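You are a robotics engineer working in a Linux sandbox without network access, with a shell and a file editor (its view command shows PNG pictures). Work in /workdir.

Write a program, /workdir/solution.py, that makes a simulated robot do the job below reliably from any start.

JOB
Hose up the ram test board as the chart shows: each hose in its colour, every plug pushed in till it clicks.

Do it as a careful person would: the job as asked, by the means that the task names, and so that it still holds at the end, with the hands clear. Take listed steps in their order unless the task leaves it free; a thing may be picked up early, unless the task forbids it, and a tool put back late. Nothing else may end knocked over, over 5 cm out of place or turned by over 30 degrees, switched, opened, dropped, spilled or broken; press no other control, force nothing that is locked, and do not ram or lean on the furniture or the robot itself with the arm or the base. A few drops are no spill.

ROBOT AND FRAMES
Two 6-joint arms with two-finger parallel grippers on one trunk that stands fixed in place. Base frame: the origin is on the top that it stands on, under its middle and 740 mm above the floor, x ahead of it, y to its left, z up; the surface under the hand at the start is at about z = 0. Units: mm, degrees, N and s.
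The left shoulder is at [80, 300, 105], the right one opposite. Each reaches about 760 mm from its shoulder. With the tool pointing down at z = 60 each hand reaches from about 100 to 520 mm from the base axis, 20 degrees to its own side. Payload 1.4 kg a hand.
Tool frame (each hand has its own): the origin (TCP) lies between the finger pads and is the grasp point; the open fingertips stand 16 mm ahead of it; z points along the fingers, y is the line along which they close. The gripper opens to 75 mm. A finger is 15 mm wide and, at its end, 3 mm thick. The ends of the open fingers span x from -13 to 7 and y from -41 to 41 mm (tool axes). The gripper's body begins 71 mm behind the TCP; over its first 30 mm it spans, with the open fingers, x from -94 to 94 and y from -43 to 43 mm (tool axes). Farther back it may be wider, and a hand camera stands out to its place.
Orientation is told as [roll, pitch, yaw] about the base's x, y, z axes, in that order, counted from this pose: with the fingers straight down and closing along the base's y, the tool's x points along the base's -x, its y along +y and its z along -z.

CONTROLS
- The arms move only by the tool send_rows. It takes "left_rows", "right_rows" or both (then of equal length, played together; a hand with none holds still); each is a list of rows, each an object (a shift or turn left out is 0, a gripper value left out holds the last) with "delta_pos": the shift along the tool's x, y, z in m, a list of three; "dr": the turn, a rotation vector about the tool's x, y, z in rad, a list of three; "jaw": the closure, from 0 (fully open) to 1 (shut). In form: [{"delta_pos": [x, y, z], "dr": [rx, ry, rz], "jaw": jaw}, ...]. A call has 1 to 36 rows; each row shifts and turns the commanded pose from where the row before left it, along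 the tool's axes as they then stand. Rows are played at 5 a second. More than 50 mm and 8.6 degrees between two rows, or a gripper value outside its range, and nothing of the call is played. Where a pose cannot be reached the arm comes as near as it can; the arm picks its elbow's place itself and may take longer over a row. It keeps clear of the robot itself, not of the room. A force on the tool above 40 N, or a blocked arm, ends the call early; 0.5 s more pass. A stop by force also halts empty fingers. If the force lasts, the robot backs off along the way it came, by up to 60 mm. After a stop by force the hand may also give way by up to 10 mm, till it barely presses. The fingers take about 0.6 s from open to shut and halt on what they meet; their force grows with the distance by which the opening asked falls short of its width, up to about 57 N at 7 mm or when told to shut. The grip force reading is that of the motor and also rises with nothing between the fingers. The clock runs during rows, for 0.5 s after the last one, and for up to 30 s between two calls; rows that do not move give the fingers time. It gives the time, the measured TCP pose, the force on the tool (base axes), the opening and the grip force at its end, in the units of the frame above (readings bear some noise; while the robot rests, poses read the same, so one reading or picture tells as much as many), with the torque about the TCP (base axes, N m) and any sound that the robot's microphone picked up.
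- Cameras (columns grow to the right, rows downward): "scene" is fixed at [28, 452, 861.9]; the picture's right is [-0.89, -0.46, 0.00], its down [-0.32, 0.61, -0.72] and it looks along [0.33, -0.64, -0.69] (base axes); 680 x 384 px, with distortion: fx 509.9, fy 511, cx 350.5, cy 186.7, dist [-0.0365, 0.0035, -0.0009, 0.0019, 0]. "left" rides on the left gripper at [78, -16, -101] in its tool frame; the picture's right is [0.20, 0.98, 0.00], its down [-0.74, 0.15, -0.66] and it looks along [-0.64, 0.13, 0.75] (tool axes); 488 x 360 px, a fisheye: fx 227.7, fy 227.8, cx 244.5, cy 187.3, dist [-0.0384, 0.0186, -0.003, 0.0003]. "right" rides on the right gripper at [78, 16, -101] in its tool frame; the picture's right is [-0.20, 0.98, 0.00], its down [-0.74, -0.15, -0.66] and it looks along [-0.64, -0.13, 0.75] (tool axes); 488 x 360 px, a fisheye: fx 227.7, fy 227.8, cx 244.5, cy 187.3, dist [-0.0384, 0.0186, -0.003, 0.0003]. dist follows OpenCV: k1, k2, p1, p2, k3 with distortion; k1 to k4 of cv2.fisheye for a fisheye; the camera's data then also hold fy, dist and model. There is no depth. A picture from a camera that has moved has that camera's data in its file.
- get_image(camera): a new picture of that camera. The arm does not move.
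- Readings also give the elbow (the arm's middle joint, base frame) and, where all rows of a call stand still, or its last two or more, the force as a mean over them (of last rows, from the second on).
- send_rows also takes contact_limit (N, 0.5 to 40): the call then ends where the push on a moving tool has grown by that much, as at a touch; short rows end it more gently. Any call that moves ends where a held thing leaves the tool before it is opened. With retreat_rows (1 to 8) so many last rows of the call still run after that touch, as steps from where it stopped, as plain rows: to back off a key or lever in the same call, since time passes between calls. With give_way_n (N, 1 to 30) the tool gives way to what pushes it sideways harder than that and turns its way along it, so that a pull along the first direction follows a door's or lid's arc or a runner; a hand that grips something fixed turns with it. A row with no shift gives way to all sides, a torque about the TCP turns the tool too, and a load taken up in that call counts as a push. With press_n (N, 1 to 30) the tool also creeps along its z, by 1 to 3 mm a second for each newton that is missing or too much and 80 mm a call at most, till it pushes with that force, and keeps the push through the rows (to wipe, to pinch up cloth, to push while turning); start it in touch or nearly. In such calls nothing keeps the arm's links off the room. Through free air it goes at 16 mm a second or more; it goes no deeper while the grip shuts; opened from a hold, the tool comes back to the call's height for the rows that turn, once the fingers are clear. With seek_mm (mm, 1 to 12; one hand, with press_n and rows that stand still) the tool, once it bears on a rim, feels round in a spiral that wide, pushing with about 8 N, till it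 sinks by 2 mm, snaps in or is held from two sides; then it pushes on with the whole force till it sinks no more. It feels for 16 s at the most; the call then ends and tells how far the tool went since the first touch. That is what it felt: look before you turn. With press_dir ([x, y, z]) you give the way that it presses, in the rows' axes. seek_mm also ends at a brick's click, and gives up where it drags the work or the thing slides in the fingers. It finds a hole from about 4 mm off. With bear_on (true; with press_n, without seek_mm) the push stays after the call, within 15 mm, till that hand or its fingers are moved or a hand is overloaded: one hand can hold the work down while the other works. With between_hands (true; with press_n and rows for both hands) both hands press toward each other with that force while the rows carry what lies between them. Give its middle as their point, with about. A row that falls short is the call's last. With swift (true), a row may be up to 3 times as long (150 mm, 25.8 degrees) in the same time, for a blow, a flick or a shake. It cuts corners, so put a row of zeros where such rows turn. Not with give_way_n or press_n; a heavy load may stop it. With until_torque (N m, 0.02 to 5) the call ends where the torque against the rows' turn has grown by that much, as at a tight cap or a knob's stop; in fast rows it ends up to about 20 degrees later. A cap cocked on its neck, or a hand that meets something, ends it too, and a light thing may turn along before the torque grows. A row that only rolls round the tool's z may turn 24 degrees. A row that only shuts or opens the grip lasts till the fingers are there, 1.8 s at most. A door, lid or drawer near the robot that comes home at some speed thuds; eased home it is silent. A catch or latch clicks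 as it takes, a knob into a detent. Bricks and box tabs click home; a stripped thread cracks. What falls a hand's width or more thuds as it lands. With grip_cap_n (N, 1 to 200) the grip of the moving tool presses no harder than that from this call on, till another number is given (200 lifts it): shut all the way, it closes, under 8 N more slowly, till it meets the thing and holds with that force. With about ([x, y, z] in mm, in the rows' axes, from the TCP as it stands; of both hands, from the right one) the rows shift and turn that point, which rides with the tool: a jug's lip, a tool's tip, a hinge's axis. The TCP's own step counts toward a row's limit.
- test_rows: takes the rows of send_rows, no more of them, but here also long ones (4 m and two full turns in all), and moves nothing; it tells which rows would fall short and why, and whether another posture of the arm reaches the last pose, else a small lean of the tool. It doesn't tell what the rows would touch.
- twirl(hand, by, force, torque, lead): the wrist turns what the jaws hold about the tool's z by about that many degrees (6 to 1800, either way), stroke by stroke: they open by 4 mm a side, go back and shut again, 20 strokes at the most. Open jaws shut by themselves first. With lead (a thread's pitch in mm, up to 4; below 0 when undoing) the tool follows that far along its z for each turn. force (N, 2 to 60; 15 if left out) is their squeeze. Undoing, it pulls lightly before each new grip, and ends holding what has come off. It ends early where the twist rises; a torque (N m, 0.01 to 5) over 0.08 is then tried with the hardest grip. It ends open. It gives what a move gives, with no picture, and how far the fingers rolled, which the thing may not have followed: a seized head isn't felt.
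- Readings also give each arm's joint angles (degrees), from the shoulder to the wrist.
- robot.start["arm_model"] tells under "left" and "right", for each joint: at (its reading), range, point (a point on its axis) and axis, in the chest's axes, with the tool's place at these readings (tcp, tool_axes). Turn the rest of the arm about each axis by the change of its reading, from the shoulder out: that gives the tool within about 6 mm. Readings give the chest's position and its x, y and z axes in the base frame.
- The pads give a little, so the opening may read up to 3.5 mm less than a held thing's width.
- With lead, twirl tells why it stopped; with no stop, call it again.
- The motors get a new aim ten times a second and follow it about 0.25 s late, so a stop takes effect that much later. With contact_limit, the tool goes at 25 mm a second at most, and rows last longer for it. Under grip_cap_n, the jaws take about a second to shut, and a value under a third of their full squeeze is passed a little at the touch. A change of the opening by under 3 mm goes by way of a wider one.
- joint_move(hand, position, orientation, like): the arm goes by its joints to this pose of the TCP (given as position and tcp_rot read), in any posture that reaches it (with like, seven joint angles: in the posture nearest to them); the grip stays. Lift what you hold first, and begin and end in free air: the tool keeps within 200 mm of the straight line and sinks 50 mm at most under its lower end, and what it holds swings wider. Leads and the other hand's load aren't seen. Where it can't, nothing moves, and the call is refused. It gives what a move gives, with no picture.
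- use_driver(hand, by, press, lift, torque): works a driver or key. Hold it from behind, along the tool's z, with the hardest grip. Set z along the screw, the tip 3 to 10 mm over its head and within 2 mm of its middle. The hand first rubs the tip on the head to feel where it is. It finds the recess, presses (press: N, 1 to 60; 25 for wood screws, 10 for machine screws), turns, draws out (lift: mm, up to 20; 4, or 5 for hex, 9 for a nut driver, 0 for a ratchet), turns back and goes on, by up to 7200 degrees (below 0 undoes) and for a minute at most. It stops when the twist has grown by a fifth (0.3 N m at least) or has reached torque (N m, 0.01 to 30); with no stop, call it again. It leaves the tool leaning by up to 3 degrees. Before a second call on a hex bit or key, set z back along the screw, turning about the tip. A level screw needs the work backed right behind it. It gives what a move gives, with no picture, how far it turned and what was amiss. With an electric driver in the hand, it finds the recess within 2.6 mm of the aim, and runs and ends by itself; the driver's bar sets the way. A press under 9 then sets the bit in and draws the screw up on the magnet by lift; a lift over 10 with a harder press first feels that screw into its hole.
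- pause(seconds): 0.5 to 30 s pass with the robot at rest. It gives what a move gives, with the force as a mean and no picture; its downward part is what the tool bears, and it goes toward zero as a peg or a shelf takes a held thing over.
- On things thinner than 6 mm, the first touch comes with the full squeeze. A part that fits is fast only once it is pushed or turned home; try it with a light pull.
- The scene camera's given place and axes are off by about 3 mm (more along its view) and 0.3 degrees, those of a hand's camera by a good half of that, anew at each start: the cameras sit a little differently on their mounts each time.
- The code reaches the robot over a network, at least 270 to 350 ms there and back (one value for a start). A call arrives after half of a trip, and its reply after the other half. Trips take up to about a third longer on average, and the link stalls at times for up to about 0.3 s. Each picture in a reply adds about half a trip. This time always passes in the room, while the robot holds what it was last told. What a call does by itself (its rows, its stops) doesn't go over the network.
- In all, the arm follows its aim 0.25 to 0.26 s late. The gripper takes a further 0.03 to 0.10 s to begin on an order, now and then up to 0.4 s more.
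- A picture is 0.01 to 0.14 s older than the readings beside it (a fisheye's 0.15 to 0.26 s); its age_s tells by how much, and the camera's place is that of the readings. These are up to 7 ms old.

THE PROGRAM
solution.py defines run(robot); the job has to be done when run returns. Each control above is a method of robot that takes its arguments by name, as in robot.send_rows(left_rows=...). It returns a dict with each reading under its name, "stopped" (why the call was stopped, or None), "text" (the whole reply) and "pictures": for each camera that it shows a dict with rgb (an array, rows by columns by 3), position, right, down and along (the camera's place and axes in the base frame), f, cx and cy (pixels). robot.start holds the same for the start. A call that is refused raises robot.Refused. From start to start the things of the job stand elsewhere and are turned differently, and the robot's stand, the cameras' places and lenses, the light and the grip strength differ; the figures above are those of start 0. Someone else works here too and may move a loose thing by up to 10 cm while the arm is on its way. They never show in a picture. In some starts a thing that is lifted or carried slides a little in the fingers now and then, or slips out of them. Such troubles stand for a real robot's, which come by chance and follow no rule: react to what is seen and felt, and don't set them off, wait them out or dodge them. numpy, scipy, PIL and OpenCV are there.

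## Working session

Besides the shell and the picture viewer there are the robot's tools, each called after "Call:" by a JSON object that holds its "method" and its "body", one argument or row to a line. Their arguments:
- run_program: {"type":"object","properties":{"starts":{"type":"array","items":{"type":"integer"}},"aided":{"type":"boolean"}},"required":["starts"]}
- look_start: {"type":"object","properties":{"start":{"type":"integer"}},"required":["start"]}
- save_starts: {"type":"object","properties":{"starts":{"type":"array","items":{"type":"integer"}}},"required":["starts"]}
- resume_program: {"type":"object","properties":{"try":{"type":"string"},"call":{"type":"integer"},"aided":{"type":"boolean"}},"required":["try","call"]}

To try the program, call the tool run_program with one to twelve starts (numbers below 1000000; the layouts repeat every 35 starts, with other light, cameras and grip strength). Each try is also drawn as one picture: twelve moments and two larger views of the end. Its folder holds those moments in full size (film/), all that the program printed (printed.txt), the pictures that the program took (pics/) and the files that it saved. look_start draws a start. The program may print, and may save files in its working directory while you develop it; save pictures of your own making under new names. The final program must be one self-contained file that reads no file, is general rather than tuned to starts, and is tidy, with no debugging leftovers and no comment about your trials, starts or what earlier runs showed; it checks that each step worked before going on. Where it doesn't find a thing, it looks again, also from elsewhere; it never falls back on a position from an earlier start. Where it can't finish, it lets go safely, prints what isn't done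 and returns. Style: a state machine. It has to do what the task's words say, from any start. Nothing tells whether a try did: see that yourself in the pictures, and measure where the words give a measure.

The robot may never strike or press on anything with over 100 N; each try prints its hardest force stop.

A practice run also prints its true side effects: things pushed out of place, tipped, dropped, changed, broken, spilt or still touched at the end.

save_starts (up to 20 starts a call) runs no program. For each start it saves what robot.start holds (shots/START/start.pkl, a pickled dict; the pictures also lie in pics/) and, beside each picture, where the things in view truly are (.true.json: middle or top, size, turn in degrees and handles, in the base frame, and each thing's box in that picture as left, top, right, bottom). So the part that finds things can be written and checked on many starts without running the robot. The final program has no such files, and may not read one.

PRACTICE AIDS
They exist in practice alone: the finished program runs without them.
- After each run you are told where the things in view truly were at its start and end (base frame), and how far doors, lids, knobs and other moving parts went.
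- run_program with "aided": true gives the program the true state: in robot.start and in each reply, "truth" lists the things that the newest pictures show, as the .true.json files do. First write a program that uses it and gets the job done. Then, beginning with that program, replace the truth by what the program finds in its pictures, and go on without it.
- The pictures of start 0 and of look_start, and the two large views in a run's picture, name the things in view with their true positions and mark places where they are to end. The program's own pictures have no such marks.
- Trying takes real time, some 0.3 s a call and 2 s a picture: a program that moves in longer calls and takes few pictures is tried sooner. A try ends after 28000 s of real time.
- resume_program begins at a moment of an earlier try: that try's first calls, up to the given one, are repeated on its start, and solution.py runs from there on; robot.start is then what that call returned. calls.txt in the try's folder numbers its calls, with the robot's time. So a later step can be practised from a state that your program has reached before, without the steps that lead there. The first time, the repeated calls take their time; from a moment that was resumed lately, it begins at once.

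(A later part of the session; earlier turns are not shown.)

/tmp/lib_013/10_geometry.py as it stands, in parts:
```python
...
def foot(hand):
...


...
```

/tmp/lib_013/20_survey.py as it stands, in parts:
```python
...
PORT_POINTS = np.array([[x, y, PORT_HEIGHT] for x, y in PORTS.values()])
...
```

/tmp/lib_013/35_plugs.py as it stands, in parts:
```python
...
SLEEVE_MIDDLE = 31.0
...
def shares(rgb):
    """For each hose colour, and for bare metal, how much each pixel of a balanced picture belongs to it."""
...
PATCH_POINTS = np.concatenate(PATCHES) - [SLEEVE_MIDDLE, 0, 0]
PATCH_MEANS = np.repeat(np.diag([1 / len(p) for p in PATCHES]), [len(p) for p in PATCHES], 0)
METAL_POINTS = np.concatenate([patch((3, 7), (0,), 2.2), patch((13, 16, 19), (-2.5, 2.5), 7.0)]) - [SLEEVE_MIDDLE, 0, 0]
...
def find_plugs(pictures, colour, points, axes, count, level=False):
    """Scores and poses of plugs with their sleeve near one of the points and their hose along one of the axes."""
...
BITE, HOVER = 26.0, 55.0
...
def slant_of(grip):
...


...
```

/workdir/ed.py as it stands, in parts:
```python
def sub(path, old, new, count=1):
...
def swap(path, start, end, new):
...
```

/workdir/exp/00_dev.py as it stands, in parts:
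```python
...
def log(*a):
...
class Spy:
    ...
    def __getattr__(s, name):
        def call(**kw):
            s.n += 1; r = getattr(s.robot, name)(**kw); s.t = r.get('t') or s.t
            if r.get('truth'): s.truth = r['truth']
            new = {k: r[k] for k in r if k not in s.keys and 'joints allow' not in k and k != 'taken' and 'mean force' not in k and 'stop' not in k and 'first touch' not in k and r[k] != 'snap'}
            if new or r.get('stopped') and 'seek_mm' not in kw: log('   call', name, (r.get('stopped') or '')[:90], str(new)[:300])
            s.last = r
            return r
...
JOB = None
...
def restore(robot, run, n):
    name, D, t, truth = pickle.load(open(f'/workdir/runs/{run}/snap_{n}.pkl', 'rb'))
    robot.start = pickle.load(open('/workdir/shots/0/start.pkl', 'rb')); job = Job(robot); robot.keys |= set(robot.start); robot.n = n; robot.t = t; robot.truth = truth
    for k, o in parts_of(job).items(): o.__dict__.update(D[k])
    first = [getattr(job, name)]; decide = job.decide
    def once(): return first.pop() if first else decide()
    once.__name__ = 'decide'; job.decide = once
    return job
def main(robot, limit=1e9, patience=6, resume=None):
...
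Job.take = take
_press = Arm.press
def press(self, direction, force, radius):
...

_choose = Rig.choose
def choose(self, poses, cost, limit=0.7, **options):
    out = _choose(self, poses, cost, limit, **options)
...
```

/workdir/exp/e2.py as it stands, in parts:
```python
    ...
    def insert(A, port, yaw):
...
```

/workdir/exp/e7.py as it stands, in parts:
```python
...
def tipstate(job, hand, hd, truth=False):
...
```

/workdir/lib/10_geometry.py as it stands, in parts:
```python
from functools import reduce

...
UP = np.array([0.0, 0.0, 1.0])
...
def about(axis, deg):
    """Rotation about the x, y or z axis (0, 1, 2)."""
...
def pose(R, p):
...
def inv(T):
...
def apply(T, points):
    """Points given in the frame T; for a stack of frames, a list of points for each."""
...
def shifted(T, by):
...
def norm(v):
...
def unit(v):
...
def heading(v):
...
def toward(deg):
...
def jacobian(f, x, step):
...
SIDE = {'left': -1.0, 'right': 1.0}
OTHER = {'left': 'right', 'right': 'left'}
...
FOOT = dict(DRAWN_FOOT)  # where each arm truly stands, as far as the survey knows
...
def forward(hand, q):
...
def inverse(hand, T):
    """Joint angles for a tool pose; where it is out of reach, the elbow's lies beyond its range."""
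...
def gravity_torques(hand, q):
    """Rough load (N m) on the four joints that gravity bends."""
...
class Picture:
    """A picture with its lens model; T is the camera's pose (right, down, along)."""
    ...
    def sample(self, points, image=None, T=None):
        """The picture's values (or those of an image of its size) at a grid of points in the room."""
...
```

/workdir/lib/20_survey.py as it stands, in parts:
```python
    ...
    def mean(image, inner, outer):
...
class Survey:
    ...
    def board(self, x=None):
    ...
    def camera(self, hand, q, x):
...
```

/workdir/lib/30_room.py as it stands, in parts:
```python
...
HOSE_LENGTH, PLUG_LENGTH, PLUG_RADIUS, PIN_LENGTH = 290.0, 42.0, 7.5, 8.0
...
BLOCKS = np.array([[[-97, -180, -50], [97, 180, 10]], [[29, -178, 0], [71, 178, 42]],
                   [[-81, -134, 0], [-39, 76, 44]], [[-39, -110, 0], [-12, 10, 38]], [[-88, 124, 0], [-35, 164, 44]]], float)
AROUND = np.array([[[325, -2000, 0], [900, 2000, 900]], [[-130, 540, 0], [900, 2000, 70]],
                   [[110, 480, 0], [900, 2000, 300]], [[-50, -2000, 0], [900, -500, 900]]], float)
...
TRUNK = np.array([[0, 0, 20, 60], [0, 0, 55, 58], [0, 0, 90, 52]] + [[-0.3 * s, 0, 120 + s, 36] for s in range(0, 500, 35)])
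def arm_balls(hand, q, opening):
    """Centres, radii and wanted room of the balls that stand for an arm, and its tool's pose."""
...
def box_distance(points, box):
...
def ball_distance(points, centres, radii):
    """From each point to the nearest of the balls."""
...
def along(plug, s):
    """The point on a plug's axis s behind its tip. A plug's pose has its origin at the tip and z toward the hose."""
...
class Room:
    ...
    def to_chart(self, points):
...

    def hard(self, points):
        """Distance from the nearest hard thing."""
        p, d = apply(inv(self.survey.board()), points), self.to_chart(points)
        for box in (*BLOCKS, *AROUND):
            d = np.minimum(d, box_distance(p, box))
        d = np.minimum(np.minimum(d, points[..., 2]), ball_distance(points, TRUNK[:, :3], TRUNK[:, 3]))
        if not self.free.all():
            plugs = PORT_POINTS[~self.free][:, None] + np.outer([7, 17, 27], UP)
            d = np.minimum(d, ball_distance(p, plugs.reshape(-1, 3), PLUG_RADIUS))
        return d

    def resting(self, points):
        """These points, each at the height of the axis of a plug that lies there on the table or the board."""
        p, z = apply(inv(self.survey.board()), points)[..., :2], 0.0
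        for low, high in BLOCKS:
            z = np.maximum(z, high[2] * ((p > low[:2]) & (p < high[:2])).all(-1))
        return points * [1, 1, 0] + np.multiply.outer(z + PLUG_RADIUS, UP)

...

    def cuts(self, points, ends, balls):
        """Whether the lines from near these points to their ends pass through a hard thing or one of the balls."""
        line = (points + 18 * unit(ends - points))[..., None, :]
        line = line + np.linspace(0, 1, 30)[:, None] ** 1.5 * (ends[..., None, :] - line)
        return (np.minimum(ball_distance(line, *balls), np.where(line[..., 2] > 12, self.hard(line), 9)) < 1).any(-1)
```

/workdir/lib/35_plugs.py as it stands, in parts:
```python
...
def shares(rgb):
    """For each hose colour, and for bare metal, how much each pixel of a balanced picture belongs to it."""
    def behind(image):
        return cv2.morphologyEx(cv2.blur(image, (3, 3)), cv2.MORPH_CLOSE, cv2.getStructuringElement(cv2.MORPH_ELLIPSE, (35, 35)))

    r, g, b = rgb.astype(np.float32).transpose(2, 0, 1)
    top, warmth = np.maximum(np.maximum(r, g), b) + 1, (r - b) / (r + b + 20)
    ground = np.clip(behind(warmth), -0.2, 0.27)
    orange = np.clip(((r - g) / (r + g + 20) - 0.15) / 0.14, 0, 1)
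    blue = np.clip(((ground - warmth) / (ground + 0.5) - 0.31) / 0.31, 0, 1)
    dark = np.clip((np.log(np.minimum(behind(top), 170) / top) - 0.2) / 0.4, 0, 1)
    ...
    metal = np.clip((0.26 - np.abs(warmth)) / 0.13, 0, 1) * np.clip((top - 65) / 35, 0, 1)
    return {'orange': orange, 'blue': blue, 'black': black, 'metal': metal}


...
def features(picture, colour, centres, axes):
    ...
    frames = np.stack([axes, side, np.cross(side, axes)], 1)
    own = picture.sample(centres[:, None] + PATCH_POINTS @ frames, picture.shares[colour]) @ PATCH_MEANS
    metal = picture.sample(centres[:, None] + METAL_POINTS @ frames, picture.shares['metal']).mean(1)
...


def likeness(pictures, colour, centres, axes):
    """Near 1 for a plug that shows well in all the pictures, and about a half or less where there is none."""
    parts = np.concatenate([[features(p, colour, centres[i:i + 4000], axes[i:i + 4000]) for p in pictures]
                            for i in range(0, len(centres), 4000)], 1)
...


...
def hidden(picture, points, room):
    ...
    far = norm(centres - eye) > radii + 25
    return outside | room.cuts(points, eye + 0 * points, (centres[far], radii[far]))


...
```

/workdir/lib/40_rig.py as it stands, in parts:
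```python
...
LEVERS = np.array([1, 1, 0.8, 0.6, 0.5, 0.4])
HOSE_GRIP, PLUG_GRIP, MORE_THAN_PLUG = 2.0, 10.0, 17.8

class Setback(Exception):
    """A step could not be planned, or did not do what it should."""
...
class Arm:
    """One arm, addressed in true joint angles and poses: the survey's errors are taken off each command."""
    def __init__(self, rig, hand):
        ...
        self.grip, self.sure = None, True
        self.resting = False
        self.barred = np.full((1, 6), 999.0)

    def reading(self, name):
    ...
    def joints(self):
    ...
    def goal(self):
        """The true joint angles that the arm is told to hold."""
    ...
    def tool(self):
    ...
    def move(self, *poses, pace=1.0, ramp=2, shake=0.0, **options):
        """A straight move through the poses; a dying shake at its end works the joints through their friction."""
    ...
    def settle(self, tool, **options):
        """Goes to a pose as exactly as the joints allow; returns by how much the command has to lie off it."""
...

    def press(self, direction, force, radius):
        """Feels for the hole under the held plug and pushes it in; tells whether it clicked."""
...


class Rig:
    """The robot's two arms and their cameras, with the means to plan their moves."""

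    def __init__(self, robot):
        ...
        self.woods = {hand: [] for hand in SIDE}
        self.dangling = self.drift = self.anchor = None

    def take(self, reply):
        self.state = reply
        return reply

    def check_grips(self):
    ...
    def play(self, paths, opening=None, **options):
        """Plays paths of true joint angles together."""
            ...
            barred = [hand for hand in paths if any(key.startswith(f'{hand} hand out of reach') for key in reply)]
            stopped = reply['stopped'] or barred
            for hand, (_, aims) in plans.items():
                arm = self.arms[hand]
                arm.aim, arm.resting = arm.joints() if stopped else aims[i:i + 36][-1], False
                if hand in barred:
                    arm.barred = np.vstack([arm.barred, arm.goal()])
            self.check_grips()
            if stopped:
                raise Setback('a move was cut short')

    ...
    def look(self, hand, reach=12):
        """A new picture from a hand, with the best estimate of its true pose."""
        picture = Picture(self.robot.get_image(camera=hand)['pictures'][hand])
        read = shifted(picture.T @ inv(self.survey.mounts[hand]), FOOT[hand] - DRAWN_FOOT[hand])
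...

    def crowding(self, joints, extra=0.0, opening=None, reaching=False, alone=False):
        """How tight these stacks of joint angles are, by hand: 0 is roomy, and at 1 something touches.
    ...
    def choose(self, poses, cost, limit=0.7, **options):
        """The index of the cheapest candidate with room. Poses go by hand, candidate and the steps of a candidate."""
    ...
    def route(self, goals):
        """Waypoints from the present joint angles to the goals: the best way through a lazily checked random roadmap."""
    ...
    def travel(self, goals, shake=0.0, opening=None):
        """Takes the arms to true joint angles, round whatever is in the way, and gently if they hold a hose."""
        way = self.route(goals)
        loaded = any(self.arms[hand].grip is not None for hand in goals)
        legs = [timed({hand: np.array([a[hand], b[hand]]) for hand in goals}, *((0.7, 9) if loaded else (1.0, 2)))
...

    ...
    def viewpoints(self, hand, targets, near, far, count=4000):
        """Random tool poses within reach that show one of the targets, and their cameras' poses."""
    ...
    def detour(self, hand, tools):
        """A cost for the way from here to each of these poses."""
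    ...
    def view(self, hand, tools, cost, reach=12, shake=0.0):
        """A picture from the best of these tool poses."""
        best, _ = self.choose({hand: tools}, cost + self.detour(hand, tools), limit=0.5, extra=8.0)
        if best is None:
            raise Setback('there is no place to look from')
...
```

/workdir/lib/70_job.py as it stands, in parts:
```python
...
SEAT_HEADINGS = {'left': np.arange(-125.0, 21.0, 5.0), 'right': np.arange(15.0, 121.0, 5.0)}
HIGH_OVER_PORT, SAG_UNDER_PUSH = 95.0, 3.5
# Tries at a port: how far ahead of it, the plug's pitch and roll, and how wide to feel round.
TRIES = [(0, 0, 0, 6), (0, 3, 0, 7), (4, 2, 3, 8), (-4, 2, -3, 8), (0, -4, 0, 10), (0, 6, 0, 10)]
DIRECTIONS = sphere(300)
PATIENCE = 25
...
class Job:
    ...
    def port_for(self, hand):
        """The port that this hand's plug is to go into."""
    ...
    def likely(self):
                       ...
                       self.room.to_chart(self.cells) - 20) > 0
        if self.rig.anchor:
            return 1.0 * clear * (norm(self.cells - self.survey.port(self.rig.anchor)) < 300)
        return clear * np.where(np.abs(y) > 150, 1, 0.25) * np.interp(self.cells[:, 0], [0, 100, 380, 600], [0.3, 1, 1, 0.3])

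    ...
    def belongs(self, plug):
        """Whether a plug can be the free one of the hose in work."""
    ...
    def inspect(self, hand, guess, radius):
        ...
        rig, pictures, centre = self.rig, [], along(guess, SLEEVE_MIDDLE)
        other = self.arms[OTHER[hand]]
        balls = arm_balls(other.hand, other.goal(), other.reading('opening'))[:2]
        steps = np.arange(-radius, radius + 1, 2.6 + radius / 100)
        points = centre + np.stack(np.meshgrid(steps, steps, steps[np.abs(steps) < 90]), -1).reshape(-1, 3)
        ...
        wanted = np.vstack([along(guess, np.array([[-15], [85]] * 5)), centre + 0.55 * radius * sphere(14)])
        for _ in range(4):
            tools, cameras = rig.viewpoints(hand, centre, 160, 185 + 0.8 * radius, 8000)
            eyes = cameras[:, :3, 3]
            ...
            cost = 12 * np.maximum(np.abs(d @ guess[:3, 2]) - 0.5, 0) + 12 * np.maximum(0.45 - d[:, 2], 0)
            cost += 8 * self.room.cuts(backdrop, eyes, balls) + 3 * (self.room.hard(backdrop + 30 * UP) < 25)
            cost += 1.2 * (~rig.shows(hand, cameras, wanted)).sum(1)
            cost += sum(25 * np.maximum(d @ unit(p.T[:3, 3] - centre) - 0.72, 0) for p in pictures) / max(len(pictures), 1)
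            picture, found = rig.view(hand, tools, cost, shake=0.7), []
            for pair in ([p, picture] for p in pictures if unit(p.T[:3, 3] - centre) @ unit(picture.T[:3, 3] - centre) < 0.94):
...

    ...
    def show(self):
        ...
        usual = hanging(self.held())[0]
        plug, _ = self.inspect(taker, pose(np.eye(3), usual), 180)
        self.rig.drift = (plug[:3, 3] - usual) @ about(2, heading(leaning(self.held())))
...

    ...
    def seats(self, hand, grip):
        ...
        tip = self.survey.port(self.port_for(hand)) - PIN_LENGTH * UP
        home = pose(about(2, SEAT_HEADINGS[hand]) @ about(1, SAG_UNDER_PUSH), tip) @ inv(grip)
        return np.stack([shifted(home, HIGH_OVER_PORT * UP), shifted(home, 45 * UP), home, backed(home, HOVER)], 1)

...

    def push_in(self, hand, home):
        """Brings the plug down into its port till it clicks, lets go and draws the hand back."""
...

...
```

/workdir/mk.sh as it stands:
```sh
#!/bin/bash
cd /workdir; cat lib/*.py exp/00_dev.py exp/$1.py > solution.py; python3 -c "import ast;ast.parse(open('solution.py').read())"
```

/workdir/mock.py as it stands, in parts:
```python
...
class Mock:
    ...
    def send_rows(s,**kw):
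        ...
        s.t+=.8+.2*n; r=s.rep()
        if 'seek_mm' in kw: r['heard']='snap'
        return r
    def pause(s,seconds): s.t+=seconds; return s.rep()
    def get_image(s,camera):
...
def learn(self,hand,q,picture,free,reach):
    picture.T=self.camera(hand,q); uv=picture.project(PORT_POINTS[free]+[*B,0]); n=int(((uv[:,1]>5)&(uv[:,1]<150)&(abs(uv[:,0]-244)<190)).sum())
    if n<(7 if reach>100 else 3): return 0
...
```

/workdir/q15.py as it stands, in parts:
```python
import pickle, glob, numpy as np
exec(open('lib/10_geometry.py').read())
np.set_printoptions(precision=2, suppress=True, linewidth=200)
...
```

```bash
cd /workdir; rm -rf /tmp/lib_015; cp -r lib /tmp/lib_015; cat > /tmp/p1.py <<'E'
import sys; sys.path.insert(0,'/workdir')
from ed import *
# --- rig
sub('lib/40_rig.py', "HOSE_GRIP, PLUG_GRIP", "SOFTNESS = np.array([0.8, 0.78, 0.85, 5.9, 6.6, 6.5])  # degrees for each N m\nHOSE_GRIP, PLUG_GRIP")
sub('lib/40_rig.py', "        self.resting = False\n", "        self.resting = self.adrift = False\n")
swap('lib/40_rig.py', "    def press(self", "\n\nclass Rig:", '''    def sync(self):
        """After a stop the commanded pose is known only roughly: a move by the joints, on the spot, sets it anew."""
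        if self.adrift:
            self.adrift, aim = False, self.joints()
            with suppress(self.rig.robot.Refused):
                self.rig.take(self.rig.robot.joint_move(hand=self.hand, position=self.reading('position'),
                                                        orientation=self.reading('tcp_rot'), like=self.reading('joint angles')))
                self.aim = aim

    def bear(self, plug, offsets, tilts, forces):
        """Leads the held plug through these offsets and tilts about its tip, pressing it down with these forces.

        Each joint is told to go on by as much as its share of the force bends it, so that the plug stays upright."""
        plugs = pose(Rot.from_rotvec(tilts, degrees=True).as_matrix() @ plug[:3, :3], plug[:3, 3] + offsets)
        path = inverse(self.hand, plugs @ inv(self.grip))
        levers = -0.18 / np.pi * jacobian(lambda q: (forward(self.hand, q) @ self.grip)[2:3, 3], path[0], 0.01)[1][0]
        self.rig.play({self.hand: path + np.outer(forces, levers * SOFTNESS)})

    def feel(self, plug, radius, rows):
        """Sets the plug down lightly and rubs its tip round in a dying spiral, so that it drops into a hole nearby."""
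        k = np.arange(rows)
        offsets = toward(60.0 * k) * np.interp(k, [5, 8, rows - 1], [0, radius, 0])[:, None]
        self.bear(plug, offsets + np.outer(np.interp(k, [0, 4], [5, -2]), UP), 0 * offsets, np.interp(k, [2, 5], [0, 2]))

    def push(self, plug, force, tilt):
        """Pushes the plug down and eases off again, rocking it meanwhile so that it does not jam."""
        ramp, rocking = int(force / 3) + 1, int(5 * tilt)
        k = np.arange(2 * ramp + rocking)
        tilts = toward(60.0 * k) * np.interp(k, [1, ramp + 0.7 * rocking, ramp + rocking + 2], [0, tilt, 0])[:, None]
        self.bear(plug, -6 * UP, tilts, np.interp(k, [-1, ramp - 1, ramp + rocking - 1, k[-1]], [2, force, force, 0]))
''')
sub('lib/10_geometry.py', "from functools", "from contextlib import suppress\nfrom functools")
sub('lib/40_rig.py', "        self.dangling = self.drift = self.anchor = None\n", "        self.dangling = self.drift = self.anchor = None\n        self.sounds = ''\n")
sub('lib/40_rig.py', "        self.state = reply\n        return reply\n", "        self.state = {**self.state, **reply}\n        self.sounds += str(reply.get('heard') or '')\n        return reply\n")
swap('lib/40_rig.py', "            for hand, (_, aims) in plans.items():", "            self.check_grips()\n            if stopped", '''            for hand, (_, aims) in plans.items():
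                self.arms[hand].aim, self.arms[hand].resting = aims[i:i + 36][-1], False
            for hand in SIDE if reply['stopped'] else barred:
                arm = self.arms[hand]
                arm.aim, arm.adrift = arm.joints(), True
                if hand in barred:
                    arm.barred = np.vstack([arm.barred, arm.goal()])
''')
sub('lib/40_rig.py', "            stopped = reply['stopped'] or barred\n", "")
sub('lib/40_rig.py', "            if stopped:\n", "            if reply['stopped'] or barred:\n")
sub('lib/40_rig.py', "Picture(self.robot.get_image(camera=hand)['pictures'][hand])", "Picture(self.take(self.robot.get_image(camera=hand))['pictures'][hand])")
sub('lib/40_rig.py', "        way = self.route(goals)\n", "        for hand in goals:\n            self.arms[hand].sync()\n        way = self.route(goals)\n")
sub('lib/40_rig.py', '''        best, _ = self.choose({hand: tools}, cost + self.detour(hand, tools), limit=0.5, extra=8.0)
''', '''        loose = np.clip(2 - gravity_torques(hand, inverse(hand, tools))[:, 0], 0, 2)  # a shoulder without load has play
        best, _ = self.choose({hand: tools}, cost + self.detour(hand, tools) + 2 * loose, limit=0.5, extra=8.0)
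''')
# --- room
swap('lib/30_room.py', "    def hard(self", "    def resting(", '''    def things(self, points):
        """Distance from the nearest hard thing on the table."""
        p, d = apply(inv(self.survey.board()), points), self.to_chart(points)
        for box in (*BLOCKS, *AROUND):
            d = np.minimum(d, box_distance(p, box))
        d = np.minimum(d, ball_distance(points, TRUNK[:, :3], TRUNK[:, 3]))
        if not self.free.all():
            plugs = PORT_POINTS[~self.free][:, None] + np.outer([7, 17, 27], UP)
            d = np.minimum(d, ball_distance(p, plugs.reshape(-1, 3), PLUG_RADIUS))
        return d

    def hard(self, points):
        return np.minimum(self.things(points), points[..., 2])

''')
swap('lib/30_room.py', "    def cuts(self", None, '''    def leeway(self, points, ends, balls, above=0.0):
        """How near the lines from near these points to their ends come to a ball or, above that height, a thing."""
        line = (points + 18 * unit(ends - points))[..., None, :]
        line = line + np.linspace(0, 1, 24)[:, None] ** 1.5 * (ends[..., None, :] - line)
        return np.minimum(ball_distance(line, *balls), np.where(line[..., 2] > above, self.things(line), 99)).min(-1)
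''')
sub('lib/35_plugs.py', "room.cuts(points, eye + 0 * points, (centres[far], radii[far]))", "(room.leeway(points, eye + 0 * points, (centres[far], radii[far]), 12) < 1)")
# --- plugs
sub('lib/35_plugs.py', "'black': black, 'metal': metal}", "'black': black, 'metal': metal, 'shade': -np.log(np.minimum(top, 190) + 10)}")
swap('lib/35_plugs.py', "    own = picture.sample(centres[:, None] + PATCH_POINTS", "\n\ndef likeness", '''    points = centres[:, None] + PATCH_POINTS @ frames
    own = picture.sample(points, picture.shares[colour]) @ PATCH_MEANS
    contrast = own[:, ::2] - own[:, 1::2]
    if colour == 'black':  # it may stand before dark things, so any step in shade counts
        shade = picture.sample(points, picture.shares['shade']) @ PATCH_MEANS
        step = shade[:, ::2] - shade[:, 1::2]
        contrast = 1.45 * step / (np.abs(step) + [0.45, 0.45, 0.25, 0.25, 0.45]) * own[:, [0, 2, 8]].mean(1, keepdims=True)
    metal = picture.sample(centres[:, None] + METAL_POINTS @ frames, picture.shares['metal']).mean(1)
    return np.column_stack([contrast, np.clip(metal / 0.5, 0.35 * np.clip(2 * axes[:, 2] - 0.4, 0, 1), 1)])
''')
# --- job
swap('lib/70_job.py', "HIGH_OVER_PORT, SAG", "DIRECTIONS", '''HIGH_OVER_PORT = 95.0
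# Tries at a port: the plug's pitch, how wide to feel round and for how many rows. Pushes: the force and the rocking.
TRIES = [(0, 9, 36), (0, 11, 72), (7, 13, 72), (-7, 13, 72), (0, 17, 72)]
PUSHES = [(14, 2.0), (18, 4.5)]
''')
sub('lib/70_job.py', " @ about(1, SAG_UNDER_PUSH), tip)", ", tip)")
swap('lib/70_job.py', "    def push_in(self", "        if self.rig.anchor:\n            self.room.links", '''    def clicks(self, arm, plug, radius, rows):
        """One try at the port under the tip of this plug's pose; tells whether the plug clicked home."""
        arm.sync()
        aim = shifted(plug, arm.settle(shifted(plug, 7 * UP) @ inv(arm.grip)))
        before = len(self.rig.sounds)
        try:
            arm.feel(aim, radius, rows)
            aim = shifted(aim, (arm.tool() @ arm.grip - plug)[:3, 3] * [1, 1, 0])
            for force, tilt in PUSHES:
                if 'snap' not in self.rig.sounds[before:]:
                    arm.push(aim, force, tilt)
        except Setback:
            if 'snap' not in self.rig.sounds[before:] and (arm.grip is None or not arm.sure):
                raise
        return 'snap' in self.rig.sounds[before:]

    def push_in(self, hand, home):
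        """Brings the plug down into its port till it clicks, lets go and draws the hand back."""
        arm, port = self.arms[hand], self.port_for(hand)
        arm.move(shifted(home, 30 * UP), pace=0.6, shake=0.5)
        self.rig.look(hand)
        plug = pose(about(2, heading(home[:3, 2])), self.survey.port(port))
        for pitch, radius, rows in TRIES:
            if self.clicks(arm, plug @ pose(about(1, pitch), BITE * (UP - about(1, pitch) @ UP)), radius, rows):
                break
            arm.move(shifted(arm.tool(), (PIN_LENGTH + 10) * UP), pace=0.3)
        else:
            arm.move(shifted(home, HIGH_OVER_PORT * UP), pace=0.6)
            arm.sure = False
            raise Setback(f'the plug does not go into {port}')
''')
swap('lib/70_job.py', "        other = self.arms[OTHER[hand]]\n        balls", "        steps = np.arange(-radius", '''        shapes = {side: arm_balls(side, arm.goal(), arm.reading('opening')) for side, arm in self.arms.items()}
        balls = [np.concatenate([shapes[OTHER[hand]][i], shapes[hand][i][-2:]]) for i in (0, 1)]
        good, fair, weight = (0.7, 0.58, 12) if self.colour == 'black' else (0.6, 0.5, 5)
''')
sub('lib/70_job.py', "        for _ in range(4):\n            tools, cameras = rig.viewpoints(hand, centre, 160, 185 + 0.8 * radius, 8000)", "        found = []\n        for _ in range(4):\n            tools, cameras = rig.viewpoints(hand, centre, 160, 185 + 0.6 * radius, 8000)")
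swap('lib/70_job.py', "            cost += 8 * self.room.cuts(", "            cost += 1.2", '''            cost += weight * np.clip(1 - self.room.leeway(backdrop, eyes, balls) / (10 + 0.5 * radius), 0, 1)
            cost += 8 * (self.room.leeway(centre + 0 * eyes, eyes, balls, 12) < 1)
''')
swap('lib/70_job.py', "            picture, found = rig.view(", "\n    def take(", '''            picture = rig.view(hand, tools, cost, shake=0.7)
            for pair in ([p, picture] for p in pictures if unit(p.T[:3, 3] - centre) @ unit(picture.T[:3, 3] - centre) < 0.94):
                found += [(score - norm(along(plug, SLEEVE_MIDDLE) - centre) / radius / 5, score, plug, pair) for score, plug
                          in find_plugs(pair, self.colour, points, DIRECTIONS[DIRECTIONS @ guess[:3, 2] > 0.65], 3)
                          if score > fair and self.belongs(plug)]
            pictures.append(picture)
            _, score, *best = max(found, key=lambda item: item[0], default=(0, 0))
            if score > good:
                break
        if not found:
            raise Setback(f'the {self.colour} plug is not where it was expected')
        return best
''')
sub('lib/70_job.py', "pose(np.eye(3), usual), 180)", "pose(np.eye(3), usual), 150)")
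# --- dev
swap('exp/00_dev.py', "_press = Arm.press", "\n_choose = Rig.choose", '''def tipstate(arm, truth=False):
    port = JOB.survey.port(JOB.port_for(arm.hand)); P = arm.tool() @ arm.grip; R = about(2, heading(arm.tool()[:3, 2]))
    s = f"{(P[:3, 3] - port) @ R} lean {np.degrees(P[:3, 2] @ R)[:2]} op {arm.reading('opening')} {SPY.last.get('heard') or ''}"
    if truth and plugs():
        SPY.get_image(camera=arm.hand); t = min(plugs(), key=lambda t: norm(along(P, 21) - t['centre'])); s += f" truth {(t['centre'] - along(P, 21)) @ R} z {t['centre'][2]} tilt {t['tilt']}"
    return s
_feel, _push, _sync = Arm.feel, Arm.push, Arm.sync
def feel(self, plug, radius, rows):
    log('  PORT', JOB.port_for(self.hand), self.hand, f'hd {heading(self.tool()[:3, 2]):.0f} slant {slant_of(self.grip):.0f} crowd {self.rig.crowding({self.hand: self.goal()}):.2f} hover', tipstate(self, True))
    _feel(self, plug, radius, rows); log('   felt', radius, tipstate(self))
def push(self, plug, force, tilt):
    _push(self, plug, force, tilt); log('   push', force, tipstate(self, 'snap' not in str(SPY.last.get('heard'))))
def sync(self):
    was, q, t = self.adrift, self.joints(), SPY.t; _sync(self)
    if was: log('   sync', self.hand, self.joints() - q, round(SPY.t - t, 1))
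Arm.feel, Arm.push, Arm.sync = feel, push, sync
''')
sub('exp/00_dev.py', "    first = [getattr", "    FOOT.update({h: job.survey.foot(h, job.survey.x) for h in SIDE})\n    first = [getattr")
sub('exp/00_dev.py', "            s.n += 1; r = getattr(s.robot, name)(**kw); s.t", "            s.n += 1\n            try: r = getattr(s.robot, name)(**kw)\n            except s.Refused as e: log('   REFUSED', name, str(e)[:200]); raise\n            s.t")
sub('exp/00_dev.py', " and r[k] != 'snap'}", " and str(r[k]) != 'snap'}")
sub('mock.py', "self.camera(hand,q);", "self.camera(hand,q,self.x);")
sub('mock.py', "        if 'seek_mm' in kw: r['heard']='snap'\n", "        if sys._getframe(5).f_code.co_name=='push' or sys._getframe(4).f_code.co_name=='push': r['heard']='snap'\n")
E
python3 /tmp/p1.py; grep -n "cuts" lib/*.py; cat > exp/e8.py <<'E'

def run(robot): main(robot, 1150, 6)
E
./mk.sh e8; time ./mk_all.sh 2 7 0 8
```

```text
2:  pshowshowshowH12pshowH12pshowHLGshowH12pshowHLGshowH12pshowH1 [358 1152] END left 1 real 102 cpu 101
      2 SETBACK show the black plug is not where it was expected line [1386, 1628, 1266] ['inspect', 'inspect']
7:  pshowH12pshowHLGshowH12pshowHLGshowH12pshowH12pshowHLGLGshowH [351 1152] END left 1 real 123 cpu 121
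      1 SETBACK let_go there is no free way for the arm line [1407, 971, 1579, 964] ['travel', 'route', 'route']
0:  pshowH12pshowHLGshowH12pshowH12pshowH1LDp2pshowH1LDp2F [358 1121] END left 0 real 70 cpu 69
8:  pshowH12pshowHLGshowH12pshowH12ppshowHLGshowH12ppshowH1 [350 1152] END left 1 real 100 cpu 100
      1 SETBACK pick the blue plug is not where it was expected line [1298, 1628, 1266] ['inspect', 'inspect']
      1 SETBACK pick the orange plug is not where it was expected line [1298, 1628, 1266] ['inspect', 'inspect']
real	3m45.446s
user	6m25.805s
sys	0m6.557s
```

```bash
cd /workdir; sed -i 's/1150, 6/1400, 7/' exp/e8.py; ./mk.sh e8; grep -E "STATE" /tmp/mock_start0/log.txt | head -24
```

```text
[0 0] STATE find_board ('black', 'OUT', 'P') [] 
[15 43] STATE calibrate ('black', 'OUT', 'P') [] 
[32 88] STATE calibrate ('black', 'OUT', 'P') [] 
[51 142] STATE pick ('black', 'OUT', 'P') [] 
[63 181] STATE show ('black', 'OUT', 'P') ['right'] 
[69 200] STATE hand_over ('black', 'OUT', 'P') ['right'] 
[81 241] STATE plug_first ('black', 'OUT', 'P') ['left', 'right'] 
[90 271] STATE plug_second ('black', 'OUT', 'P') ['left'] P
[113 334] STATE pick ('orange', 'B1', 'NOSE1') [] 
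[125 369] STATE show ('orange', 'B1', 'NOSE1') ['right'] 
[132 396] STATE hand_over ('orange', 'B1', 'NOSE1') ['right'] 
[141 421] STATE let_go ('orange', 'B1', 'NOSE1') ['left', 'right'] 
[144 432] STATE show ('orange', 'B1', 'NOSE1') ['left'] 
[151 457] STATE hand_over ('orange', 'B1', 'NOSE1') ['left'] 
[160 480] STATE plug_first ('orange', 'B1', 'NOSE1') ['left', 'right'] 
[171 517] STATE plug_second ('orange', 'B1', 'NOSE1') ['left'] NOSE1
[181 550] STATE pick ('blue', 'A1', 'TAIL1') [] 
[192 581] STATE show ('blue', 'A1', 'TAIL1') ['left'] 
[198 601] STATE hand_over ('blue', 'A1', 'TAIL1') ['left'] 
[210 645] STATE plug_first ('blue', 'A1', 'TAIL1') ['left', 'right'] 
[221 682] STATE plug_second ('blue', 'A1', 'TAIL1') ['left'] TAIL1
[231 718] STATE pick ('blue', 'A2', 'TAIL2') [] 
[243 758] STATE show ('blue', 'A2', 'TAIL2') ['right'] 
[250 784] STATE hand_over ('blue', 'A2', 'TAIL2') ['right'] 
```

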